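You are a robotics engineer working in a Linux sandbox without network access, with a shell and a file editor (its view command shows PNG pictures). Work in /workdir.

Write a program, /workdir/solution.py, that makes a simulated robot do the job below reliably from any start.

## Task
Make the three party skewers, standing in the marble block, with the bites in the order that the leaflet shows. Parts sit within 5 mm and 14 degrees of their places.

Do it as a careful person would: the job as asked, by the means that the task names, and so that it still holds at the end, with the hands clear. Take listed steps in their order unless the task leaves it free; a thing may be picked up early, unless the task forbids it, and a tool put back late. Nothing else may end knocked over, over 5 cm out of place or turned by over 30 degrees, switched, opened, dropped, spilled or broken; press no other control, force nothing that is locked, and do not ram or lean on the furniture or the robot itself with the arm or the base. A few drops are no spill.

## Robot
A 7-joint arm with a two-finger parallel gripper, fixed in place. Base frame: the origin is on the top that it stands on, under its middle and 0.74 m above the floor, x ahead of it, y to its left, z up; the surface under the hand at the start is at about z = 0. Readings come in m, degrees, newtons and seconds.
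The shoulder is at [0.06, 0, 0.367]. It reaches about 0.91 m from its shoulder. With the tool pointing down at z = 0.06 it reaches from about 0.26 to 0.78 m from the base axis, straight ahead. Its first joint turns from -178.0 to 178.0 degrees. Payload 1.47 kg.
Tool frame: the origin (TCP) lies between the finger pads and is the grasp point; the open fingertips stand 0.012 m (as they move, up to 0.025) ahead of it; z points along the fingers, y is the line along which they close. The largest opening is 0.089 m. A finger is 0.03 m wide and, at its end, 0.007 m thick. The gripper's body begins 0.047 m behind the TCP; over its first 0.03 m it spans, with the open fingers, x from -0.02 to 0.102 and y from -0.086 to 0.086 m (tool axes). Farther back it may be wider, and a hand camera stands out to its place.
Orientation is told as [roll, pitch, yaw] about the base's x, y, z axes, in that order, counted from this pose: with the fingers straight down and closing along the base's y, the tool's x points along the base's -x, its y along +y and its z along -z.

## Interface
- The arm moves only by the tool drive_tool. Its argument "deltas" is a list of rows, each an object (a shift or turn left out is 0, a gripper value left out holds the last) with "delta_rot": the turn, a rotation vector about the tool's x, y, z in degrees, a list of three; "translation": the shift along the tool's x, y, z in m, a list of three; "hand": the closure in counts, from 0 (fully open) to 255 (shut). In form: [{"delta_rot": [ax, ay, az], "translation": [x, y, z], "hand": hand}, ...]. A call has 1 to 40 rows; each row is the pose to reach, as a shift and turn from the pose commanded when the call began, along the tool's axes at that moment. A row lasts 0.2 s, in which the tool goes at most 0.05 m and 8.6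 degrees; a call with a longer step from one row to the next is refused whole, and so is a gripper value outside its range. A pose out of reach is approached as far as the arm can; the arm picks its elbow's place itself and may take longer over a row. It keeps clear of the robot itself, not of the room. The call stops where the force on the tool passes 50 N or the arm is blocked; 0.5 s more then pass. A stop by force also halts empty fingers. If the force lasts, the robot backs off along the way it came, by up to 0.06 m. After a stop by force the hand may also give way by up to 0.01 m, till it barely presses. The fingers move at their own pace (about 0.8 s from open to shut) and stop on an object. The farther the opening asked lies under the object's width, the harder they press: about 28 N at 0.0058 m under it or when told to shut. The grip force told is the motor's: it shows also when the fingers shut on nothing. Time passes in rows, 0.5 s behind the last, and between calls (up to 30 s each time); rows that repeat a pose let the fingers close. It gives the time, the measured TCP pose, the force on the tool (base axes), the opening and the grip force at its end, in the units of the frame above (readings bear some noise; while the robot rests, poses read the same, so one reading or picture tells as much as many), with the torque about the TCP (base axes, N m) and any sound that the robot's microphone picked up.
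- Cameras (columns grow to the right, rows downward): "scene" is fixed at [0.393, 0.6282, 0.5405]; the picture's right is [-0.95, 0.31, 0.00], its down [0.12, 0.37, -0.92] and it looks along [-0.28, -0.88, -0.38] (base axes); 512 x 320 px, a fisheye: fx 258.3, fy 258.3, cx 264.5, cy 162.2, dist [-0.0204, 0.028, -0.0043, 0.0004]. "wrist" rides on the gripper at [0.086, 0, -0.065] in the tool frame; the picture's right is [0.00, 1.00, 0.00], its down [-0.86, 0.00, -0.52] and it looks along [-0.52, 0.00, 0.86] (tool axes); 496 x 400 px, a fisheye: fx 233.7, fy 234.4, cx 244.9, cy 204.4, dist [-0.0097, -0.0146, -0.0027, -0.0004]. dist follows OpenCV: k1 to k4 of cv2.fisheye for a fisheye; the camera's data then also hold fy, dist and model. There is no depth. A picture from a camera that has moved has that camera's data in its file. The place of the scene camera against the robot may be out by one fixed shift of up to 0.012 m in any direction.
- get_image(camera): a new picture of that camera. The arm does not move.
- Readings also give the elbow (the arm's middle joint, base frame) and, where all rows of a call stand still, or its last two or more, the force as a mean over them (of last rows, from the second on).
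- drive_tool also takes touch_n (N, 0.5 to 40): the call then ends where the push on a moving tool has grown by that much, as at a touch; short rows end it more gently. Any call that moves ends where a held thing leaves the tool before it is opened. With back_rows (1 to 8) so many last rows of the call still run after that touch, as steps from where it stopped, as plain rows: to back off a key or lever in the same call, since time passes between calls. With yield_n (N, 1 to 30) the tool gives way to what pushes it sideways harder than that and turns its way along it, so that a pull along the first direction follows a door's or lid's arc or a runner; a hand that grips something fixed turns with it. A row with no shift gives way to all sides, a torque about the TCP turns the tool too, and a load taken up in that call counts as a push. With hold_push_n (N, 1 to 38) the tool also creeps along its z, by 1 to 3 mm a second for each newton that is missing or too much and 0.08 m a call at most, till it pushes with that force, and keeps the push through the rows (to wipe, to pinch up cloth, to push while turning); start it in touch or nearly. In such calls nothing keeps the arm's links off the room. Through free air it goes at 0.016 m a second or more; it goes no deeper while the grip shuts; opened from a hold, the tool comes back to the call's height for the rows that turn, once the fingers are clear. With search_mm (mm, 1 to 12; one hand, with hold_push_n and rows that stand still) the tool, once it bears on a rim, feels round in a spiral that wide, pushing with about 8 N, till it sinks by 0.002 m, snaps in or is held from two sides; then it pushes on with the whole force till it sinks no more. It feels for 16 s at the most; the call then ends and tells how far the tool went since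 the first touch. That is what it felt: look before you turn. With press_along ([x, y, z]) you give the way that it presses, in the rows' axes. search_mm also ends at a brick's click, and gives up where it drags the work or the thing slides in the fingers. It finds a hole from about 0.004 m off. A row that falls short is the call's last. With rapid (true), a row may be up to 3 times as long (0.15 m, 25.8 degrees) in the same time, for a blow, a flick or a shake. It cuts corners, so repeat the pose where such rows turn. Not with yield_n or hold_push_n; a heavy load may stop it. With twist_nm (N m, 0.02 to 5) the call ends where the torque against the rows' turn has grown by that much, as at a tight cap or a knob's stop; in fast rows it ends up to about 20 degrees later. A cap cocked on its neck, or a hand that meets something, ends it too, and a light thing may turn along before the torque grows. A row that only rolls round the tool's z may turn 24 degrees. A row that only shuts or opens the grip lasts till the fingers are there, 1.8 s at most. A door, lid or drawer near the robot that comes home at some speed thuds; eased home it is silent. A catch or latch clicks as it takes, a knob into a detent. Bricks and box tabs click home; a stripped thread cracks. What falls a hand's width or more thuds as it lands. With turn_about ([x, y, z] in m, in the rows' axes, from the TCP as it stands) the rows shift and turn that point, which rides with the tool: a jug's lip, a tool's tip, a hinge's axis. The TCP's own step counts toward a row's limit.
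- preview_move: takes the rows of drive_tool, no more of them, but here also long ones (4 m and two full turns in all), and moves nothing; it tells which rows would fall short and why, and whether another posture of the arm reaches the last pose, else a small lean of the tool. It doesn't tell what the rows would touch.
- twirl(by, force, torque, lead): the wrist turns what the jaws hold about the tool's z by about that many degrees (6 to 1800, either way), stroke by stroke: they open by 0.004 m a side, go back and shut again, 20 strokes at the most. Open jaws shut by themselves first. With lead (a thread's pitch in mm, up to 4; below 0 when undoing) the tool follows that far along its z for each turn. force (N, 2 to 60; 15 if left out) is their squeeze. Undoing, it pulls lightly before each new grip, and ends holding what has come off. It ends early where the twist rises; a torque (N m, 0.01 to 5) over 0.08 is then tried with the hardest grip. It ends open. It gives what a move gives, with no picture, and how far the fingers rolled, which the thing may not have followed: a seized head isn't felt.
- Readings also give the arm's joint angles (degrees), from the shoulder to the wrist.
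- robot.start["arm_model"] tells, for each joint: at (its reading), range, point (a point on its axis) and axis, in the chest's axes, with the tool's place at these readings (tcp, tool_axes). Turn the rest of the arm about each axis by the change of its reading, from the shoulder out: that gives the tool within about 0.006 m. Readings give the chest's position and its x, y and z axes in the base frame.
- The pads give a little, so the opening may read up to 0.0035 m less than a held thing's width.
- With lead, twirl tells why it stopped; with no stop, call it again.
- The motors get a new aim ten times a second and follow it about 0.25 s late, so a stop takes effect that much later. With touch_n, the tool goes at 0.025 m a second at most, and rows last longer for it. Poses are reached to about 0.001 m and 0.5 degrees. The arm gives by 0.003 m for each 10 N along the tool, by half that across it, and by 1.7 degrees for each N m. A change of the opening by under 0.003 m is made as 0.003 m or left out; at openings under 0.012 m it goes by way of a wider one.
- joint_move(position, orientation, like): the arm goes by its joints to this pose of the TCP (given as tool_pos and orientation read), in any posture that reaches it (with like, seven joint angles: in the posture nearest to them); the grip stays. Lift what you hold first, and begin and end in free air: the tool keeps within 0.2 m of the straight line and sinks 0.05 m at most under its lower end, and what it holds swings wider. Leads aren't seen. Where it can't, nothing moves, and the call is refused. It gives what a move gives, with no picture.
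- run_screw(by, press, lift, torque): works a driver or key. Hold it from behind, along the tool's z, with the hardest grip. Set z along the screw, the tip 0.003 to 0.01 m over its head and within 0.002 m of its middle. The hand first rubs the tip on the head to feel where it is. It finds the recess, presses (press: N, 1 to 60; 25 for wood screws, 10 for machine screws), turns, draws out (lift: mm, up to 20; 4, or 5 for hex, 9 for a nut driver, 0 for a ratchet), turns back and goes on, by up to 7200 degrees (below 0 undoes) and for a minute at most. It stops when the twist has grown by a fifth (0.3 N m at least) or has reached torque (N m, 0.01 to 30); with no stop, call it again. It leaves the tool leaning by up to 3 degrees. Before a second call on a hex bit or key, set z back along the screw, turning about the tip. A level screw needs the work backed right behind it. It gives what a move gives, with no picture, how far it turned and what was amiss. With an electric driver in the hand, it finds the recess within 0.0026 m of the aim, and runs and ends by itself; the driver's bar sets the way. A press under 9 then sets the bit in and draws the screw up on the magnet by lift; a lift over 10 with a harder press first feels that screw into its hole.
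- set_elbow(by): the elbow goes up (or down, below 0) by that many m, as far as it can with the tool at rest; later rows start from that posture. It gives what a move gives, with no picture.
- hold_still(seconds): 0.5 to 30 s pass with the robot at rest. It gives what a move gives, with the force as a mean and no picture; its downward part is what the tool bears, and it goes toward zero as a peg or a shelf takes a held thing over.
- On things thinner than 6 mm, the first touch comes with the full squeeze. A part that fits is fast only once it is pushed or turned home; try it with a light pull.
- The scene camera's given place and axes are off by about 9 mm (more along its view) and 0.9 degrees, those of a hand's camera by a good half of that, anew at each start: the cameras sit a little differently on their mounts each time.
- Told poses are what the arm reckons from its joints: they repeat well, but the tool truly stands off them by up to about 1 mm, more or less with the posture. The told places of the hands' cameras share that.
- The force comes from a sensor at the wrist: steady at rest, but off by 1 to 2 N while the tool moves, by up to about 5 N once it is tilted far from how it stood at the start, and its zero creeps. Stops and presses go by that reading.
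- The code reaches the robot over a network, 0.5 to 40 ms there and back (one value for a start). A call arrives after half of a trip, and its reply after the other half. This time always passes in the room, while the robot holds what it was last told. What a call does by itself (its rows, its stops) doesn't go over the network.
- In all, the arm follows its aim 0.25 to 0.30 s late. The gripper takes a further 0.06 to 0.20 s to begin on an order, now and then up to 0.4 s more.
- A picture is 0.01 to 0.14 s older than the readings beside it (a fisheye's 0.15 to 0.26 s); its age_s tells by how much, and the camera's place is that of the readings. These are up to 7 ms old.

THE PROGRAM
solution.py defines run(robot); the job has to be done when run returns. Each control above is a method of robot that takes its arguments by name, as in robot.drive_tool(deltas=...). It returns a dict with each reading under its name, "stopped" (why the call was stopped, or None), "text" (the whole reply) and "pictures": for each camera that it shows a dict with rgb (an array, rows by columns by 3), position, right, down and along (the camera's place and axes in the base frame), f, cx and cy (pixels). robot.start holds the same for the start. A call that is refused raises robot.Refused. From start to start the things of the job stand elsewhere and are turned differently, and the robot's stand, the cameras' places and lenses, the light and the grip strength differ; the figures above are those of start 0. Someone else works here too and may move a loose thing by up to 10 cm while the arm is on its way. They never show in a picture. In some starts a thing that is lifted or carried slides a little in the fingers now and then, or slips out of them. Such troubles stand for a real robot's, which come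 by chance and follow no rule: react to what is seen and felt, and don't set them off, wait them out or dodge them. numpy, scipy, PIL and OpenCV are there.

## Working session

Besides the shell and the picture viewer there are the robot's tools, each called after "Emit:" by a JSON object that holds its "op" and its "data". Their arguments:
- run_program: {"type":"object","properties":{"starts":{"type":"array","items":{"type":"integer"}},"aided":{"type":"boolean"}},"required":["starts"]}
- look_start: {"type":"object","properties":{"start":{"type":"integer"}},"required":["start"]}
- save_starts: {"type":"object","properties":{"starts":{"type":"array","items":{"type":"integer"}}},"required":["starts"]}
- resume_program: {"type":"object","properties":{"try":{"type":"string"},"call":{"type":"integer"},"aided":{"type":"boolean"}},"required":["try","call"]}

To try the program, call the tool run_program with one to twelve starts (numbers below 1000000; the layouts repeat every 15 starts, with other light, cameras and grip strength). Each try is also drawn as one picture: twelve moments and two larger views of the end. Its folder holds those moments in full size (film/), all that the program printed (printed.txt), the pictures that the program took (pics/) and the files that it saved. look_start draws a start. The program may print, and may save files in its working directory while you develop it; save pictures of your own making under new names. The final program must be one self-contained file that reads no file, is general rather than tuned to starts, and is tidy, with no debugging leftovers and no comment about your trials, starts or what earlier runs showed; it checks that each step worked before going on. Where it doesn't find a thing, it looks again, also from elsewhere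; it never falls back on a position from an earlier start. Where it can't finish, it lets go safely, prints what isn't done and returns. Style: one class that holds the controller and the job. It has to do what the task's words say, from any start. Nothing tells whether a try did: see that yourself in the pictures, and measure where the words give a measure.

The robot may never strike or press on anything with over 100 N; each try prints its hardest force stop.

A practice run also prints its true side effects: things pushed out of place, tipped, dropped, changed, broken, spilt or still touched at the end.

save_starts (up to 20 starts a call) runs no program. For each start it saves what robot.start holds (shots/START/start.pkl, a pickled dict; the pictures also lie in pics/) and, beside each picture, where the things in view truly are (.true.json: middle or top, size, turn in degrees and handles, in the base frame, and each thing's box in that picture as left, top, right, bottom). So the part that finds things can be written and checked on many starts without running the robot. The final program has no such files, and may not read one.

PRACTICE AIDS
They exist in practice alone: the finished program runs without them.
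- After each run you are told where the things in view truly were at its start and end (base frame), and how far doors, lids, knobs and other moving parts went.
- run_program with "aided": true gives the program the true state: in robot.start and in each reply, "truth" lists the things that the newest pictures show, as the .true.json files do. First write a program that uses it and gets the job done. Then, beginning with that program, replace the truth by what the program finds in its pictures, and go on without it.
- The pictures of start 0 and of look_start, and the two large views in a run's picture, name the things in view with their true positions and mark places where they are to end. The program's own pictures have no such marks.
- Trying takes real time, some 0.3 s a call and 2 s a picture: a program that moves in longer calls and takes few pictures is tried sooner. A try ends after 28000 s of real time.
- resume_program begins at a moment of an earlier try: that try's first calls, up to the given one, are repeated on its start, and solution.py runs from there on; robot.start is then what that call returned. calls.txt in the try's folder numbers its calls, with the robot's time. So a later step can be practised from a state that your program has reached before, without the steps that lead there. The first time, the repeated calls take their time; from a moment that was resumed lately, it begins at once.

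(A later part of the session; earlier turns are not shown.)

```bash
cd /workdir/dev && ls && wc -l p0.py p1.py p2.py p3.py && cat mk.sh && cat p0.py
```

```text
a1.py
a2.py
base.py
brief.py
cal0.npy
cal1.py
cam.py
col1.py
ds.py
e1.py
e2.py
e3.py
e4.py
ed.py
kin.py
lg.py
m1.py
m2.py
mk.sh
mont.py
old
p0.py
p1.py
p2.py
p3.py
pack.py
rep.py
rep2.py
t1.py
t2.py
t3.py
t_att.py
t_bite.py
t_block.py
t_cal.py
t_chk.py
t_chk2.py
t_col.py
t_col2.py
t_det.py
t_drop0.py
t_drop1.py
t_fp.py
t_leaf0.py
t_leaf1.py
t_leaf2.py
t_map.py
t_near.py
t_near2.py
t_pg.py
t_pk.py
t_pk2.py
t_pk3.py
t_pl.py
t_plan.py
t_show.py
t_slide.py
t_tray.py
t_x.py
tail.py
tail_dev.py
tr.py
vv.py
x_drop.py
x_slip.py
  184 p0.py
  470 p1.py
  389 p2.py
  524 p3.py
 1567 total
#!/bin/sh
cd /workdir/dev; cat p0.py > /tmp/s.py; echo >> /tmp/s.py; cat p1.py p2.py p3.py ${1:-tail.py} >> /tmp/s.py; python -m py_compile /tmp/s.py && cp /tmp/s.py /workdir/solution.py; wc -l /workdir/solution.py
"""Makes three party skewers in the marble block, with the bites in the order that the leaflet shows.

All seeing is done with the wrist camera, whose place on the hand is first measured against the block. Things are found
by their colour and measured by fitting their outlines to the edges in the pictures. The picks are stood in the block,
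then the bites are threaded on layer by layer, and each is checked in a picture. What has been moved or has slipped out
of the fingers is searched for and taken up again.

Lengths are in metres and angles in degrees, in the base frame unless tool axes are named. A thing is a record with
its `kind`, its `centre` and its `frame`, a matrix whose columns are its own axes.
"""
from itertools import product
from types import SimpleNamespace as Record

import cv2
import numpy as np
from scipy.optimize import least_squares
from scipy.sparse.csgraph import dijkstra
from scipy.spatial.transform import Rotation

AHEAD, LEFT, UP = np.eye(3)
FLAT = np.array([1.0, 1.0, 0.0])
ALL_SIDES = np.arange(0, 360, 30)

# The hand, in tool axes, and the heights that it works at.
TOOL_DOWN = np.diag([-1.0, 1.0, -1.0])
FULL_OPENING, FINGERTIP, FINGER_HALF_WIDTH, PALM = 0.0887, 0.025, 0.015, -0.047
CAMERA_IN_TOOL = np.array([0.086, 0.0, -0.065])
CAMERA_SIGHT = np.array([-0.516, 0.0, 0.857])
SURVEY_HEIGHT, HIGHEST = 0.33, 0.35

# The kit. A size is a width and a height.
TRAY_HALF = np.array([0.11, 0.14, 0.0])
TRAY_FLOOR, TRAY_RIM = 0.004, 0.011
HOLDER_HALF = np.array([0.085, 0.015, 0.0])
HOLDER_TOP, HOLDER_PITCH = 0.018, 0.06
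BLOCK_HALF = np.array([0.105, 0.0375, 0.016])
BLOCK_TOP, VEIN_STEP = 0.032, 0.001
HOLE_PITCH, HOLE_RADIUS, HOLE_FLOOR = 0.0702, 0.0064, 0.008
PICK_LENGTH, GUARD_TOP, HANDLE_WIDTH = 0.14, 0.04, 0.012
PICK_TIP = HOLE_FLOOR + PICK_LENGTH
PICK_RISES = np.array([-6, 0, 6, 12, 19, 27, 35, 43, 51, 59, 66, 73, 80, 87])
SIZES = {"cheddar": (0.023, 0.020), "salami": (0.030, 0.016), "cucumber": (0.033, 0.016),
         "tomato": (0.028, 0.023), "mozzarella": (0.028, 0.022), "olive": (0.021, 0.021),
         "pick": (0.004, PICK_LENGTH)}
BORES = {"cheddar": 0.0065, "salami": 0.0075, "cucumber": 0.0075, "tomato": 0.008, "mozzarella": 0.008, "olive": 0.008}
ROUND = ("tomato", "mozzarella", "olive")

# Colours: a tray's redness and yellowness against the table, and each bite's hue, depth of colour and paleness.
TRAY_TINT = np.array([-0.23, -0.31])
COLOURS = {"cheddar": (20, 1.65, 0.1), "salami": (3, 0.72, 0.15), "cucumber": (93, 1.0, 0.66),
           "tomato": (2, 1.35, 0.1), "mozzarella": (41, 0.5, 1.35), "olive": (68, 0.28, 0.15)}
CUCUMBER_RIND = (100, 0.08, 0.04)

# The leaflet, its drawing of the finished block, and the inks of the bites there as parts of the paper's white.
LEAFLET_HALF = np.array([0.21, 0.15, 0.0])
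LEAFLET_SLOPE = 60.5
DRAWN_SCALE, DRAWN_SLANT = 0.4, 0.1
PRINTED = {"cheddar": (0.63, 0.36, 0.18), "salami": (0.38, 0.18, 0.17), "cucumber": (0.22, 0.26, 0.18),
           "tomato": (0.6, 0.19, 0.17), "mozzarella": (0.74, 0.72, 0.67), "olive": (0.37, 0.35, 0.19)}
ORDERS = list(product(PRINTED, repeat=4))

# The opening to ask for, so that a thing is held and not dented.
SQUEEZES = {"cheddar": 0.0205, "salami": 0.0267, "cucumber": 0.0292, "tomato": 0.0229, "mozzarella": 0.0227,
            "olive": 0.0169, "pick": 0.0}

# Ways to hold a thing: how far off its middle (across the fingers, along its axis), how much wider the fingers open,
# how far they reach below it, and what the planner charges for it. The tilts of a thing in the hand have charges too,
# and so has the detour of setting it down to take it afresh.
GRASP_LEANS = (30, 0, 38, 10, 20, -10, -20, -30, -38, 50, -50, 60)
BITE_HOLDS = [Record(across=across, along=0, play=play, dip=dip, cost=cost) for across, play, dip, cost in (
    (None, 0.014, 0.02, 0), (0, 0.009, 0.02, 9), (0.007, 0.008, 0.02, 12), (-0.007, 0.008, 0.02, 12),
    (0.011, 0.006, 0.02, 20), (-0.011, 0.006, 0.02, 20), (None, 0.006, 0.009, 20), (0, 0.006, 0.003, 22))]
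PICK_HOLDS = [Record(across=0, along=along, play=play, dip=dip, cost=cost) for along, play, dip, cost in (
    (0.042, 0.02, 0.02, 0), (0.008, 0.02, 0.02, 5), (0.042, 0.011, 0.02, 12), (0.025, 0.011, 0.02, 12),
    (-0.005, 0.016, 0.02, 12), (0.042, 0.011, 0.006, 18), (0.02, 0.011, 0.006, 20), (-0.054, 0.012, 0.02, 0),
    (-0.048, 0.008, 0.003, 8))]
BITE_TILTS = {-60: 14, -38: 6, -30: 4, -20: 5, -10: 7, 0: 7, 10: 6, 20: 3, 30: 0, 38: 1, 50: 5, 60: 7, 78: 12}
PICK_TILTS = {-60: 14, -35: 6, -20: 3, -10: 1.5, 0: 0, 10: 0.5, 20: 1.5, 30: 2.5, 60: 7, 90: 14}
DETOUR = 30

# The steps by which a hole or a tip is felt for, and how often a thing is tried.
PROBES = [(0, 0), (1, 0), (-1, 0), (0, 1), (0, -1), (1, 1), (-1, -1), (1, -1), (-1, 1), (2, 0), (-2, 0)]
ATTEMPTS = 12


# Geometry

def altered(record, **changes):
    return Record(**{**vars(record), **changes})


def turn(axis, degrees):
    """The rotation about a unit axis, for one angle or many."""
    cross = np.cross(np.eye(3), axis)
    angle = np.radians(degrees)[..., None, None]
    return np.eye(3) + np.sin(angle) * cross + (1 - np.cos(angle)) * (cross @ cross)


def compass(heading):
    return turn(UP, heading) @ AHEAD


def heading_of(vector):
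    return np.degrees(np.arctan2(vector[..., 1], vector[..., 0]))


def wrap(degrees, period=360.0):
    return (degrees + period / 2) % period - period / 2


def fan(heading, *spreads):
    """A heading, and those that lie the given angles to either side of it."""
    return heading + np.r_[0, np.outer(spreads, [-1, 1]).ravel()]


def length(vector):
    return np.linalg.norm(vector, axis=-1)


def attitude(heading, tilt):
    """Tool axes with the camera's side facing `heading` and raised by `tilt`."""
    return turn(UP, np.add(heading, 180.0)) @ TOOL_DOWN @ turn(LEFT, tilt)


def leaning(axis):
    """The axes of a thing whose own z lies along `axis` and whose y is level."""
    return turn(UP, heading_of(axis)) @ turn(LEFT, np.degrees(np.arccos(np.clip(axis[..., 2], -1, 1))))


def upright(thing):
    return thing.frame[2, 2] > 0.985


def seating(thing, axes):
    """By how much a thing's axis leans along the fingers' faces, and how far it is twisted out of them, in degrees."""
    axis = axes.T @ thing.frame[:, 2]
    if thing.kind != "pick" and axis[2] > 0:
        axis = -axis
    twist = np.degrees(np.arcsin(min(abs(axis[1]), 1)))
    if thing.kind == "cheddar" and upright(thing):
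        twist = abs(wrap(heading_of(axes[:, 1]) - heading_of(thing.frame[:, 1]), 90))
    return round(np.degrees(np.arctan2(axis[0], -axis[2]))), twist


def box(centre, half, axes=np.eye(3)):
    return np.asarray(centre, float), np.asarray(half, float), axes


def block_at(centre, frame):
    return Record(kind="block", centre=centre * FLAT, frame=frame)


def bounds(thing):
    width, height = SIZES[thing.kind]
    return box(thing.centre, np.maximum([width / 2, width / 2, height / 2], 0.006), thing.frame)


def distance_from(boxes, points):
    """How far each point lies outside the nearest box; negative inside."""
    least = np.full(points.shape[:-1], np.inf)
    for centre, half, axes in boxes:
        beyond = np.abs((points - centre) @ axes) - half
        least = np.minimum(least, length(np.maximum(beyond, 0)) + np.minimum(beyond.max(-1), 0))
    return least


def floor_height(floors, points):
    """How high the top lies that a thing at each of these points would rest on."""
    tops = [floor[1][2] * (distance_from([floor], points * FLAT) <= 0) for floor in floors]
    return np.max([np.zeros(points.shape[:-1])] + tops, 0)


def hand_spheres(opening):
    """Spheres (x, y, z, radius) that cover the hand and wrist, in tool axes."""
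    side = [(x, opening / 2 + 0.004, z, 0.0045) for x in (-0.011, 0, 0.011) for z in (0.021, 0.011)]
    side += [(x, opening / 2 + 0.008, z, 0.008) for x in (-0.008, 0.008) for z in (-0.001, -0.015)]
    side += [(x, opening / 2 + 0.022, z, 0.011) for x in (-0.005, 0.005) for z in (-0.025, -0.04)]
    side += [(x, y, -0.06, 0.013) for x in (-0.01, 0.01) for y in (0.008, 0.024, 0.04)]
    side += [(0, opening / 2 + 0.033, -0.06, 0.01), (0, 0.027, -0.085, 0.029), (0, 0.018, -0.115, 0.035),
             (-0.046, 0.012, -0.092, 0.017), (-0.046, 0.012, -0.114, 0.017)]
    middle = [(0, 0, -0.085, 0.029), (0.05, 0, -0.118, 0.009), (0.067, 0, -0.104, 0.009), (0.089, 0, -0.081, 0.023)]
    middle += [(0, 0, z, 0.044) for z in (-0.15, -0.19, -0.23, -0.255)]
    return np.array(side + [(x, -y, z, r) for x, y, z, r in side] + middle)
```

```bash
cd /workdir/dev && cat p1.py
```

```text
# Pictures

def project(view, points):
    """The pixels at which the fisheye shows the points."""
    local = (points - view.eye) @ view.axes
    radius = length(local[..., :2]) + 1e-9
    angle = np.arctan2(radius, local[..., 2])
    bent = angle * np.polyval(view.lens, np.minimum(angle, 1.3) ** 2)
    return local[..., :2] * (bent / radius)[..., None] * view.focus + view.middle


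def mounted(view, mount):
    """The view with its camera shifted and turned, in the camera's own axes."""
    spin = Rotation.from_rotvec(mount[3:]).as_matrix()
    return altered(view, eye=view.eye + view.axes @ mount[:3], axes=view.axes @ spin)


def make_view(picture, mount, hand):
    """A picture with its camera's place, put right by `mount`, and a mask of what the spheres of `hand` leave free."""
    told = Rotation.from_matrix(np.array([picture["right"], picture["down"], picture["along"]]).T)
    view = Record(eye=np.array(picture["position"]), axes=told.as_matrix(), rgb=np.float32(picture["rgb"]),
                  focus=np.array([picture["f"], picture["fy"]]), middle=np.array([picture["cx"], picture["cy"]]),
                  lens=[*picture["dist"][::-1], 1])
    view = mounted(view, mount)
    height, width = view.rgb.shape[:2]
    view.free = np.zeros((height, width), np.float32)
    cv2.circle(view.free, (width // 2, height // 2), width // 2 - 10, 1, -1)
    view.free[height * 7 // 8:] = 0
    for pixel, sphere in zip(project(view, hand[:, :3]), hand):
        radius = 2 + view.focus[0] * sphere[3] / length(sphere[:3] - view.eye)
        cv2.circle(view.free, np.int32(pixel).tolist(), int(radius), 0, -1)
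    view.edges = [edge_map(view.rgb, blur) for blur in (1.3, 0.5)]
    return view


def edge_map(rgb, blur):
    """Products of the picture's slopes, at twice its size, from which the contrast across any line follows."""
    grey = rgb.mean(2)
    vivid = cv2.resize(2 * rgb - grey[..., None], None, fx=2, fy=2, interpolation=cv2.INTER_CUBIC)
    vivid = cv2.GaussianBlur(vivid, (0, 0), 2 * blur)
    right, down = (cv2.Scharr(vivid, -1, dx, 1 - dx) * (0.5 + blur) / 16 for dx in (1, 0))
    light = cv2.resize(cv2.GaussianBlur(grey, (0, 0), 4), None, fx=2, fy=2) + 30
    return np.dstack([(right ** 2).sum(2), (down ** 2).sum(2), (right * down).sum(2)]) / light[..., None] ** 2


def sample(image, pixels):
    flat = np.float32(pixels).reshape(-1, pixels.shape[-2], 2)
    return cv2.remap(image, flat, None, cv2.INTER_LINEAR).reshape(pixels.shape[:-1] + image.shape[2:])


def mean_over(image, region):
    """For each pixel, the image's mean over a region round it."""
    return cv2.filter2D(image, -1, np.float32(region / region.sum()), borderType=cv2.BORDER_CONSTANT)


def tint(rgb):
    """Redness, yellowness and brightness on scales that the light only shifts."""
    red, green, blue = np.moveaxis(np.log(rgb + 4), -1, 0)
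    return np.stack([red - green, green - blue, green], -1)


def patch(centre, axes, half, step):
    """A grid of points on the plane of the first two axes."""
    across, along = (np.arange(-round(h / step), round(h / step) + 1) * step for h in half)
    return centre + across[None, :, None] * axes[:, 0] + along[:, None, None] * axes[:, 1]


# Outlines

def circle(radius, height=0.0, count=24):
    return compass(np.arange(count) * 360 / count) * radius + UP * height


def shape(kind, standing=False):
    """The convex parts of a thing as points, and its sharp rims with the way each faces, in its own axes."""
    corners = np.array([[1, 1, 0], [-1, 1, 0], [-1, -1, 0], [1, -1, 0]])
    if kind == "block":
        top = corners * BLOCK_HALF + UP * BLOCK_TOP
        holes = [(circle(HOLE_RADIUS, BLOCK_TOP) + AHEAD * HOLE_PITCH * slot, UP) for slot in (-1, 0, 1)]
        return [np.vstack([top, top * FLAT])], [(top, UP)] + holes
    if kind == "tray":
        return [corners * TRAY_HALF + UP * TRAY_RIM], []
    if kind == "holder":
        top = corners * HOLDER_HALF + UP * HOLDER_TOP
        return [np.vstack([top, top * FLAT + UP * TRAY_FLOOR])], [(top, UP)]
    if kind == "leaflet":
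        return [(corners + LEFT) * LEAFLET_HALF @ turn(AHEAD, LEAFLET_SLOPE).T], []
    if kind == "pick":
        guard, sunk = GUARD_TOP - PICK_LENGTH / 2, (HOLDER_TOP - TRAY_FLOOR) * standing
        parts = [(0.002, guard, 0.06), (0.009, guard - 0.002, guard), (0.006, sunk - PICK_LENGTH / 2, guard)]
        return [np.vstack([circle(radius, low), circle(radius, high)]) for radius, low, high in parts], []
    radius, half = np.array(SIZES[kind]) / 2
    if kind in ROUND:
        levels = np.sin(np.linspace(-1.1, 1.1, 9))
        rings = [circle(radius * np.sqrt(1 - level ** 2), half * level / levels[-1]) for level in levels]
    else:
        rings = [(corners * radius if kind == "cheddar" else circle(radius)) + UP * z for z in (-half, half)]
    bore = BORES[kind] / 2
    rims = [(circle(bore, half), UP), (circle(bore, -half), -UP)]
    return [np.vstack(rings)], rims + ([] if kind in ROUND else [(rings[0], -UP), (rings[1], UP)])


def outline(view, thing):
    """Points along the edges that a thing shows, and the pixel and the way across the edge at each."""
    parts, rims = shape(thing.kind, upright(thing))
    loops = []
    for part in parts:
        points = thing.centre + part @ thing.frame.T
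        local = (points - view.eye) @ view.axes
        hull = cv2.convexHull(np.float32(local[:, :2] / np.maximum(local[:, 2:], 0.01)), returnPoints=False)
        loops.append(points[hull[:, 0]])
    for rim, facing in rims:
        points = thing.centre + rim @ thing.frame.T
        sight = view.eye - points.mean(0)
        if sight @ thing.frame @ facing > 0.15 * length(sight):
            loops.append(points)
    points, ahead = [], []
    for loop in loops:
        loop = np.vstack([loop, loop[:1]])
        run = np.r_[0, np.cumsum(length(np.diff(project(view, loop), axis=0)))]
        stations = np.linspace(0, run[-1], int(np.clip(run[-1] / 2, 12, 90)), endpoint=False)
        for found, shift in ((points, 0), (ahead, 0.2)):
            found.append(np.stack([np.interp(stations + shift, run, column) for column in loop.T], 1))
    points = np.vstack(points)
    pixels = project(view, points)
    across = (project(view, np.vstack(ahead)) - pixels) @ [[0, 1], [-1, 0]]
    shown = sample(view.free, pixels) > 0.5
    return points[shown], pixels[shown], (across / (length(across)[:, None] + 1e-9))[shown]


def clarity(edges, pixels, across):
    """From 0 to 1, how clear an edge runs through each pixel at right angles to `across`."""
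    xx, yy, xy = np.moveaxis(sample(edges, 2 * pixels + 0.5), -1, 0)
    cos, sin = np.moveaxis(np.float32(across), -1, 0)
    power = np.abs(xx * cos ** 2 + yy * sin ** 2 + 2 * xy * cos * sin)
    contrast = np.maximum(np.sqrt(power) - 1.5 * np.sqrt(np.abs(xx + yy - power)) - 0.01, 0)
    return contrast / (contrast + 0.06)


def fit(views, thing, leeway, pull=0.01):
    """The thing, shifted and turned within the rows of `leeway` to where its edges match the pictures best.

    Its `support` tells, from 0 to 1, how much of its outline the pictures show there.
    """
    random, leeway = np.random.default_rng(0), np.array(leeway)
    found = altered(thing, support=0.0)
    leaders = np.zeros((1, len(leeway)))
    for spread, count, sharp, kept in ((1, 2500, 0, 10), (0.2, 800, 0, 3), (0.1, 500, 1, 1), (0.03, 300, 1, 1)):
        tries = np.resize(leaders, (count, len(leeway))) + spread * random.uniform(-1, 1, (count, len(leeway)))
        marks = []
        for view in views:
            points, pixels, across = outline(view, found)
            if len(points) > 10:
                nudges = leeway[:, None, :3] + np.cross(leeway[:, None, 3:], points - found.centre)
                effect = 100 * (project(view, points + 0.01 * nudges) - pixels)
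                marks.append(clarity(view.edges[sharp], pixels + np.tensordot(tries - leaders[0], effect, 1), across))
        if not marks:
            break
        support = np.hstack(marks).mean(1)
        ranks = np.argsort(pull * (tries ** 2).sum(1) - support)
        leaders, found.support = tries[ranks[:kept]], support[ranks[0]]
        found.centre = thing.centre + leaders[0] @ leeway[:, :3]
        found.frame = Rotation.from_rotvec(leaders[0] @ leeway[:, 3:]).as_matrix() @ thing.frame
    return found


def fit_twice(views, thing, coarse, fine):
    return fit(views, fit(views, thing, coarse), fine)


def on_table(reach, swing=0.0, rise=0.0):
    """Leeway for a thing that may have been shifted over the table and turned on it."""
    rows = np.diag([reach, reach, rise, 0, 0, np.radians(swing)])
    return rows[rows.any(1)]


def any_way(thing, reach):
    """Leeway for a thing that may have been shifted and tilted in any direction."""
    tilts = thing.frame.T[:2] * reach / (0.07 if thing.kind == "pick" else 0.02)
    return np.block([[np.eye(3) * reach, np.zeros((3, 3))], [np.zeros((2, 3)), tilts]])


def leeway_of(thing, reach):
    return on_table(reach, 10 if thing.kind == "cheddar" else 0) if upright(thing) else any_way(thing, reach)


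# Finding things

def find_block(view, around, reach):
    """The marble block: an oblong that is paler in colour than the table along both its sides."""
    step, guesses = 0.003, []
    grid = patch(around * FLAT + UP * BLOCK_TOP, np.eye(3), (reach + 0.11,) * 2, step)
    pixels = project(view, grid)
    free, colour = sample(view.free, pixels), tint(sample(view.rgb, pixels))
    warmth = colour[..., :2].sum(2)
    veins = np.minimum(np.abs(colour[..., 2] - cv2.blur(colour[..., 2], (5, 5))), 0.1)
    offsets = patch(np.zeros(3), np.eye(3), (0.13, 0.13), step)
    for heading in range(0, 180, 5):
        along, across, _ = np.moveaxis(offsets @ turn(UP, heading), -1, 0)
        means = []
        for image, region in ((warmth, (np.abs(along) < 0.1) & (np.abs(across) < 0.034)),
                              (warmth, (np.abs(along) < 0.09) & (np.abs(across - 0.06) < 0.018)),
                              (warmth, (np.abs(along) < 0.09) & (np.abs(across + 0.06) < 0.018)),
                              (veins, (np.abs(along) < 0.1) & (np.abs(across) < 0.034))):
            seen = mean_over(free, region)
            means.append(np.where(seen > 0.5, mean_over(free * image, region) / (seen + 1e-6), np.nan))
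        score = np.nan_to_num(np.minimum(means[1], means[2]) - means[0] + 2 * means[3], nan=-1)
        guesses.append((score.max(), heading, grid.reshape(-1, 3)[score.argmax()] * FLAT))
    _, heading, centre = max(guesses, key=lambda guess: guess[0])
    return fit_twice([view], block_at(centre, turn(UP, heading)), on_table(0.03, 5), on_table(0.008, 3, 0.012))


def veins_of(view, block, margin=0.0):
    """The fine pattern of light and dark on the block's top and a margin round it."""
    top = patch(block.centre * FLAT + UP * BLOCK_TOP, block.frame, BLOCK_HALF[:2] + margin, VEIN_STEP)
    pixels = project(view, top)
    light = tint(sample(view.rgb, pixels))[..., 2]
    detail = cv2.GaussianBlur(light, (0, 0), 1) - cv2.GaussianBlur(light, (0, 0), 4)
    return np.tanh(12 * detail) * sample(view.free, pixels)


def match_block(view, block, veins, reach, swing):
    """The block, shifted and turned to where the picture shows its known veins best."""
    guesses = []
    for frame in turn(UP, np.arange(-swing, swing + 1, 2)) @ block.frame:
        scores = cv2.matchTemplate(veins_of(view, altered(block, frame=frame), reach), veins, cv2.TM_CCORR_NORMED)
        down, right = (np.unravel_index(scores.argmax(), scores.shape) - (np.array(scores.shape) - 1) / 2) * VEIN_STEP
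        centre = block.centre + frame @ [right, down, 0]
        guesses.append(altered(block, centre=centre, frame=frame, likeness=scores.max()))
    return max(guesses, key=lambda guess: guess.likeness)


def solve_mount(views, sightings):
    """The camera's true place on the hand and the block's on the table, and how many pixels each sighting is off."""
    marks = patch(UP * BLOCK_TOP, np.eye(3), (0.09, 0.03), 0.03).reshape(-1, 3)[::2]
    seen = np.array([project(view, block.centre + marks @ block.frame.T) for view, block in zip(views, sightings)])

    def misses(guess):
        points = guess[6:9] * FLAT + marks @ turn(UP, guess[8]).T
        return np.array([project(mounted(view, guess[:6]), points) for view in views]) - seen

    middling = sightings[len(sightings) // 2]
    guess = np.r_[np.zeros(6), middling.centre[:2], heading_of(middling.frame[:, 0])]
    for scale in (8, 1):
        guess = least_squares(lambda x: np.r_[misses(x).ravel(), x[:3] / 0.02, x[3:6] / 0.04], guess,
                              loss="cauchy", f_scale=scale, x_scale="jac").x
    return guess[:6], block_at(guess[6:9], turn(UP, guess[8])), length(misses(guess)).mean(1)


def read_recipe(view, leaflet):
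    """How badly each order of four bites fits each skewer in the leaflet's drawing of the finished block."""
    step, face = 0.0005, leaflet.frame @ turn(AHEAD, LEAFLET_SLOPE)
    pixels = project(view, patch(leaflet.centre + face @ (LEAFLET_HALF * LEFT), face, LEAFLET_HALF[:2], step))
    free, ink = sample(view.free, pixels), sample(view.rgb, pixels)
    ink /= cv2.blur(cv2.morphologyEx(cv2.blur(ink, (9, 9)), cv2.MORPH_CLOSE, np.ones((101, 101))), (41, 41)) + 1
    right, up, _ = np.moveaxis(patch(np.zeros(3), np.eye(3), (0.05, 0.05), step), -1, 0)
    up = up + DRAWN_SLANT * right
    drawn = (np.abs(right) < 0.044) & (np.abs(up) < 0.011)
    around = (np.abs(right) < 0.05) & (np.abs(up) < 0.016) & ~drawn
    pitch = DRAWN_SCALE * HOLE_PITCH
    stacks = (np.abs(wrap(right, pitch)) < 0.004) & (np.abs(right) < 0.04) & (np.abs(up - 0.027) < 0.015)
    dark, vivid = np.clip(1 - ink.max(2), 0, 0.7), np.ptp(ink, axis=2)
    means = [mean_over(image * free, region)
             for image, region in ((dark, drawn), (dark, around), (vivid, stacks), (1, stacks | drawn))]
    score = (means[0] - means[1] + means[2]) * (means[3] > 0.99)
    row, column = np.unravel_index(score.argmax(), score.shape)
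    heights = DRAWN_SCALE * np.array([[SIZES[kind][1] for kind in order] for order in ORDERS]) + 0.0004
    levels = (heights.cumsum(1)[..., None] - heights[..., None] * [0.35, 0.5, 0.65]).reshape(len(ORDERS), -1)
    printed = np.repeat([[PRINTED[kind] for kind in order] for order in ORDERS], 3, 1)
    ink, costs = cv2.blur(ink, (11, 1)), []
    for offset in (-pitch, 0, pitch):
        rows = row + (0.0112 + levels - DRAWN_SLANT * offset) / step + np.arange(-2, 3)[:, None, None]
        seen = sample(ink, np.stack([np.full_like(rows, column + offset / step), rows], -1))
        costs.append(length(np.sqrt(seen) - np.sqrt(printed)).mean(2).min(0))
    return np.array(costs) if score.max() > 0.55 else None


def best_recipe(costs):
    """The three orders that fit best and use every kind of bite twice, and by how much they beat the next."""
    fits = []
    for picks in product(*costs.argsort(1)[:, :25]):
        orders = [ORDERS[k] for k in picks]
        if sorted(sum(orders, ())) == sorted(2 * list(PRINTED)):
            fits.append((costs[range(3), picks].sum(), orders))
    fits = sorted(fits) + [(costs.min(1).sum() + 0.1, None)] * 2
    return fits[0][1], fits[1][0] - fits[0][0]


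def find_trays(view, block):
    """The trays near the block, oblongs bluer than the table round it, and their colour, which serves as white."""
    step, trays = 0.006, []
    grid = patch(block.centre + UP * TRAY_RIM, np.eye(3), (0.55, 0.55), step)
    pixels = project(view, grid)
    free, colour = sample(view.free, pixels), tint(sample(view.rgb, pixels))
    beside = (np.abs((grid - block.centre) @ block.frame) < BLOCK_HALF + [0.03, 0.08, 1]).all(2)
    colour -= np.median(colour[beside & (free > 0.5)], 0)
    blue = free * (np.clip(2.2 - length(colour[..., :2] - TRAY_TINT) / 0.1, 0, 1) * (colour[..., 2] > -0.5) - 0.4)
    offsets, scores = patch(np.zeros(3), np.eye(3), (0.21, 0.21), step), []
    for heading in range(0, 180, 6):
        beyond = (np.abs(offsets @ turn(UP, heading)) - TRAY_HALF)[..., :2].max(2)
        inside, ring = beyond < 0, (beyond > 0) & (beyond < 0.025)
        scores.append(mean_over(blue, inside) - mean_over(blue, ring))
    scores = np.array(scores)
    for _ in range(2):
        heading, row, column = np.unravel_index(scores.argmax(), scores.shape)
        tray = Record(kind="tray", centre=grid[row, column] - UP * TRAY_RIM, frame=turn(UP, 6 * heading))
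        tray = fit_twice([view], tray, on_table(0.02, 5), on_table(0.006, 2, 0.008))
        inner = project(view, patch(tray.centre, tray.frame, TRAY_HALF[:2] * 0.9, 0.01))
        shown = sample(view.free, inner) > 0.5
        if scores.max() > 0.35 and tray.support > 0.45 and shown.mean() > 0.65:
            tray.centre, tray.colour = tray.centre * FLAT, np.median(tint(sample(view.rgb, inner))[shown], 0)
            trays.append(tray)
        scores[:, length(grid - grid[row, column]) < 0.25] = -1
    return trays


def colour_misfit(view, centre, white):
    """For each kind of bite, how unlike it the spot round `centre` is in hue, depth of colour and paleness."""
    spot = project(view, centre + np.vstack([circle(radius) for radius in (0.005, 0.007, 0.009)]))
    ring = project(view, centre + circle(0.028))
    light = np.median(sample(view.rgb, ring)[:, 1]) + 4
    red, green, blue = ((sample(view.rgb, spot) + 4) / light / np.exp([white[0], 0, -white[1]])).T ** 2.2
    chroma = np.array([np.percentile(red - green, 65), np.percentile(green - blue, 65)])
    seen = np.array([heading_of(chroma), np.log(length(chroma) + 0.01), np.median(blue)])
    misfits = {kind: length((seen - [hue, np.log(depth), pale]) / [8, 0.3, 0.25])
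               for kind, (hue, depth, pale) in COLOURS.items()}
    hue, depth, pale = CUCUMBER_RIND
    misfits["cucumber"] = min(misfits["cucumber"], length((seen - [hue, np.log(depth), pale]) / [16, 0.4, 0.06]))
    return misfits


def find_spots(view, reach):
    """Places on the table where something of a bite's size differs in colour from all that is round it."""
    step, sight = 0.002, view.axes[:, 2]
    grid = patch(view.eye + sight * (0.016 - view.eye[2]) / sight[2], np.eye(3), (reach, reach), step)
    pixels = project(view, grid)
    free, colour = sample(view.free, pixels), tint(sample(view.rgb, pixels)) * np.float32([2, 2, 0.8])
    free *= length(grid - view.eye) < 1.6 * view.eye[2]
    inner, outer = cv2.GaussianBlur(colour, (0, 0), 0.005 / step), cv2.GaussianBlur(colour, (0, 0), 0.003 / step)
    shifts = np.int32(np.round(circle(0.024, count=10)[:, :2] / step))
    contrast = np.sort([length(inner - np.roll(outer, shift, (0, 1))) for shift in shifts], 0)[1]
    contrast = cv2.GaussianBlur(contrast, (0, 0), 1.5) * cv2.erode(free, np.ones((21, 21)))
    peaks = (contrast > 0.13) & (contrast == cv2.dilate(contrast, np.ones((15, 15))))
    return grid[peaks]


def bore_shade(views, bite, bores):
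    """For many directions of a bite's bore, how much darker its mouth looks in the pictures than the food round it."""
    frames, shade = leaning(bores), 0.0
    for view in views:
        facing = bores @ (view.eye - bite.centre) / length(view.eye - bite.centre)
        mouths = bite.centre + bores * np.sign(facing)[:, None] * SIZES[bite.kind][1] / 2
        inner, outer = (project(view, mouths[:, None] + circle(radius, count=12) @ frames.swapaxes(1, 2))
                        for radius in (0.0015, 0.006))
        dark, light = (np.log(sample(view.rgb, ring)[..., :2].max(2) + 4) for ring in (inner, outer))
        weight = np.clip(np.abs(facing) / 0.3 - 1, 0, 1) * sample(view.free, inner).min(1)
        shade = shade + weight * np.tanh(2 * (np.percentile(light, 30, axis=1) - dark.mean(1)))
    return shade


def find_attitude(views, bite):
    """A bite that may have tipped over, with the attitude that pictures from several sides show."""
    for reach in (0.008, 0.003):
        bite = fit(views, bite, on_table(reach, 0, reach))
    bores = np.concatenate([turn(UP, np.arange(0, 360, 8)) @ turn(LEFT, lean) @ UP for lean in range(2, 100, 8)])
    shades, frames, guesses = bore_shade(views, bite, bores), [bite.frame], []
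    for _ in range(3):
        frames.append(leaning(bores[shades.argmax()]))
        shades[np.abs(bores @ frames[-1][:, 2]) > 0.9] = -np.inf
    for frame in frames:
        guess = altered(bite, frame=frame)
        for reach in (0.004, 0.002):
            guess = fit(views, guess, any_way(guess, reach))
        guess.shade = bore_shade(views, guess, guess.frame[None, :, 2])[0]
        guesses.append(guess)
    return max(guesses, key=lambda guess: guess.support + 0.2 * guess.shade)


def ridge(left, middle, right):
    """From 0 to 1, how much a colour stands out from those on both sides of it."""
    left, right = (middle - left) * np.float32([1.5, 1.5, 1]), (middle - right) * np.float32([1.5, 1.5, 1])
    strength = np.maximum(np.sqrt(np.maximum((left * right).sum(-1), 0)) - length(left - right) / 4 - 0.03, 0)
    return strength / (strength + 0.08)


def find_streaks(view, grid, screens):
    """Thin straight streaks of about a pick's length over a square grid, each as its middle and direction."""
    pixels, size, streaks = project(view, grid), len(grid), []
    sights = np.linspace(grid[::6, ::6], 0.4 * grid[::6, ::6] + 0.6 * view.eye, 12)
    unscreened = cv2.resize(np.float32(distance_from(screens, sights).min(0) >= 0.004), (size, size))
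    flat = np.dstack([tint(sample(view.rgb, pixels)), sample(view.free, pixels) * unscreened])
    for heading in range(0, 180, 4):
        spin = cv2.getRotationMatrix2D((size // 2, size // 2), heading, 1)
        turned = cv2.blur(cv2.warpAffine(flat, spin, (size, size)), (7, 1))
        sides = [np.roll(turned, shift, 0) for shift in (-4, 0, 4)]
        line = cv2.blur(ridge(*(side[..., :3] for side in sides)) * sides[0][..., 3] * sides[2][..., 3], (45, 1))
        line -= 0.7 * cv2.dilate(np.maximum(np.roll(line, 80, 1), np.roll(line, -80, 1)), np.ones((5, 1)))
        for row, column in np.argwhere((line > 0.15) & (line == cv2.dilate(line, np.ones((15, 41))))):
            offset = np.array([column - size // 2, row - size // 2, 0]) * length(grid[0, 1] - grid[0, 0])
            middle = grid[size // 2, size // 2] + turn(UP, heading) @ offset
            streaks.append((line[row, column], middle, compass(heading)))
    kept = []
    for _, middle, along in sorted(streaks, key=lambda streak: -streak[0]):
        if len(kept) < 12 and all(length(middle - other) > 0.02 for other, _ in kept):
            kept.append((middle, along))
    return kept


def pick_support(views, feet, rods, white):
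    """For many picks, given by their feet and directions, how clearly the pictures show rod and brown handle."""
    marks = []
    for handle, start, end, radius in ((False, 0.05, 0.135, 0.002), (True, 0.004, 0.034, 0.006)):
        points = feet[:, None] + rods[:, None] * np.linspace(start, end, 10)[:, None]
        total, count = 0.0, 0.0
        for view in views:
            side, distance = np.cross(rods, feet - view.eye)[:, None], length(points - view.eye)
            shift = side * ((radius + 0.01 * distance) / length(side))[..., None]
            pixels = [project(view, points + shift * k) for k in (-1, 0, 1)]
            colours = [tint(sample(view.rgb, spot)) - white for spot in pixels]
            brown = np.clip((colours[1][..., 0] - 0.2) / 0.15, 0, 1)
            shown = sample(view.free, pixels[1]) * (length(side) > 0.25 * distance)
            fitting = brown * (0.3 + ridge(*colours)) if handle else (1 - brown / 2) * ridge(*colours)
            total, count = total + (shown * fitting).sum(1), count + shown.sum(1)
        marks.append(total / np.maximum(count, 15))
    return marks[0] * marks[1]


def find_pick(views, around, white, floors, sockets, screens, earlier=()):
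    """The likeliest pick that stands, leans or lies round a place, clear of the screens."""
    feet = patch(around * FLAT, np.eye(3), (0.2, 0.2), 0.0025).reshape(-1, 3)
    feet = feet[length((feet[:, None] - sockets) * FLAT).min(1) > 0.008]
    feet = np.vstack([feet + UP * floor_height(floors, feet)[:, None], sockets])
    groups = [(feet, np.tile(UP, (len(feet), 1)))]
    grid = patch(around * FLAT + UP * 0.012, np.eye(3), (0.27, 0.27), 0.0015)
    for view in views:
        for middle, along in find_streaks(view, grid, screens):
            sights = middle + along * np.arange(-0.13, 0.13, 0.004)[:, None] - view.eye
            heights = floor_height(floors, view.eye + sights) + HANDLE_WIDTH / 2
            feet = view.eye + sights * ((heights - view.eye[2]) / sights[:, 2])[:, None]
            normal = np.cross(along, view.eye - middle)
            rods = turn(normal / length(normal), np.r_[PICK_RISES, 180 - PICK_RISES]) @ along
            groups.append((np.repeat(feet, len(rods), 0), np.tile(rods, (len(feet), 1))))
    guesses = []
    for feet, rods in groups:
        centres = feet + rods * PICK_LENGTH / 2
        guards, tips = feet + rods * GUARD_TOP, feet + rods * PICK_LENGTH
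        possible = (guards[:, 2] > floor_height(floors, guards) + 0.007) & (tips[:, 2] > floor_height(floors, tips))
        apart = distance_from(screens, centres + rods * np.array([-0.05, -0.01, 0.03])[:, None, None]).max(0) > 0.006
        marks = pick_support(views, feet, rods, white) * apart * possible
        best = marks.argmax()
        guesses.append(Record(kind="pick", centre=centres[best], frame=leaning(rods[best]), likeness=marks[best]))
    guesses = sorted(guesses, key=lambda pick: -pick.likeness)[:4] + list(earlier)
    guesses = [fit_twice(views, pick, leeway_of(pick, 0.006), leeway_of(pick, 0.002)) for pick in guesses]
    for pick in guesses:
        rod = pick.frame[None, :, 2]
        pick.likeness = pick_support(views, pick.centre - rod * PICK_LENGTH / 2, rod, white)[0]
    return max(guesses, key=lambda pick: pick.support + pick.likeness)


def find_holder(views, trays):
    """The picks' holder: the brownest strip that runs across a tray."""
    guesses = []
    for view, tray in product(views, trays):
        grid = patch(tray.centre + UP * HOLDER_TOP, tray.frame, (HOLDER_HALF[0], TRAY_HALF[1] - 0.02), 0.002)
        pixels = project(view, grid)
        brown = sample(view.free, pixels) * (tint(sample(view.rgb, pixels)) - tray.colour)[..., :2].min(2).clip(0, 0.4)
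        strips = np.convolve(brown.mean(1), np.ones(15) / 15, "same")
        guesses.append((strips.max(), grid[strips.argmax()].mean(0) * FLAT, tray.frame))
    _, centre, frame = max(guesses, key=lambda guess: guess[0])
    return fit(views, Record(kind="holder", centre=centre, frame=frame), on_table(0.012, 3))
```

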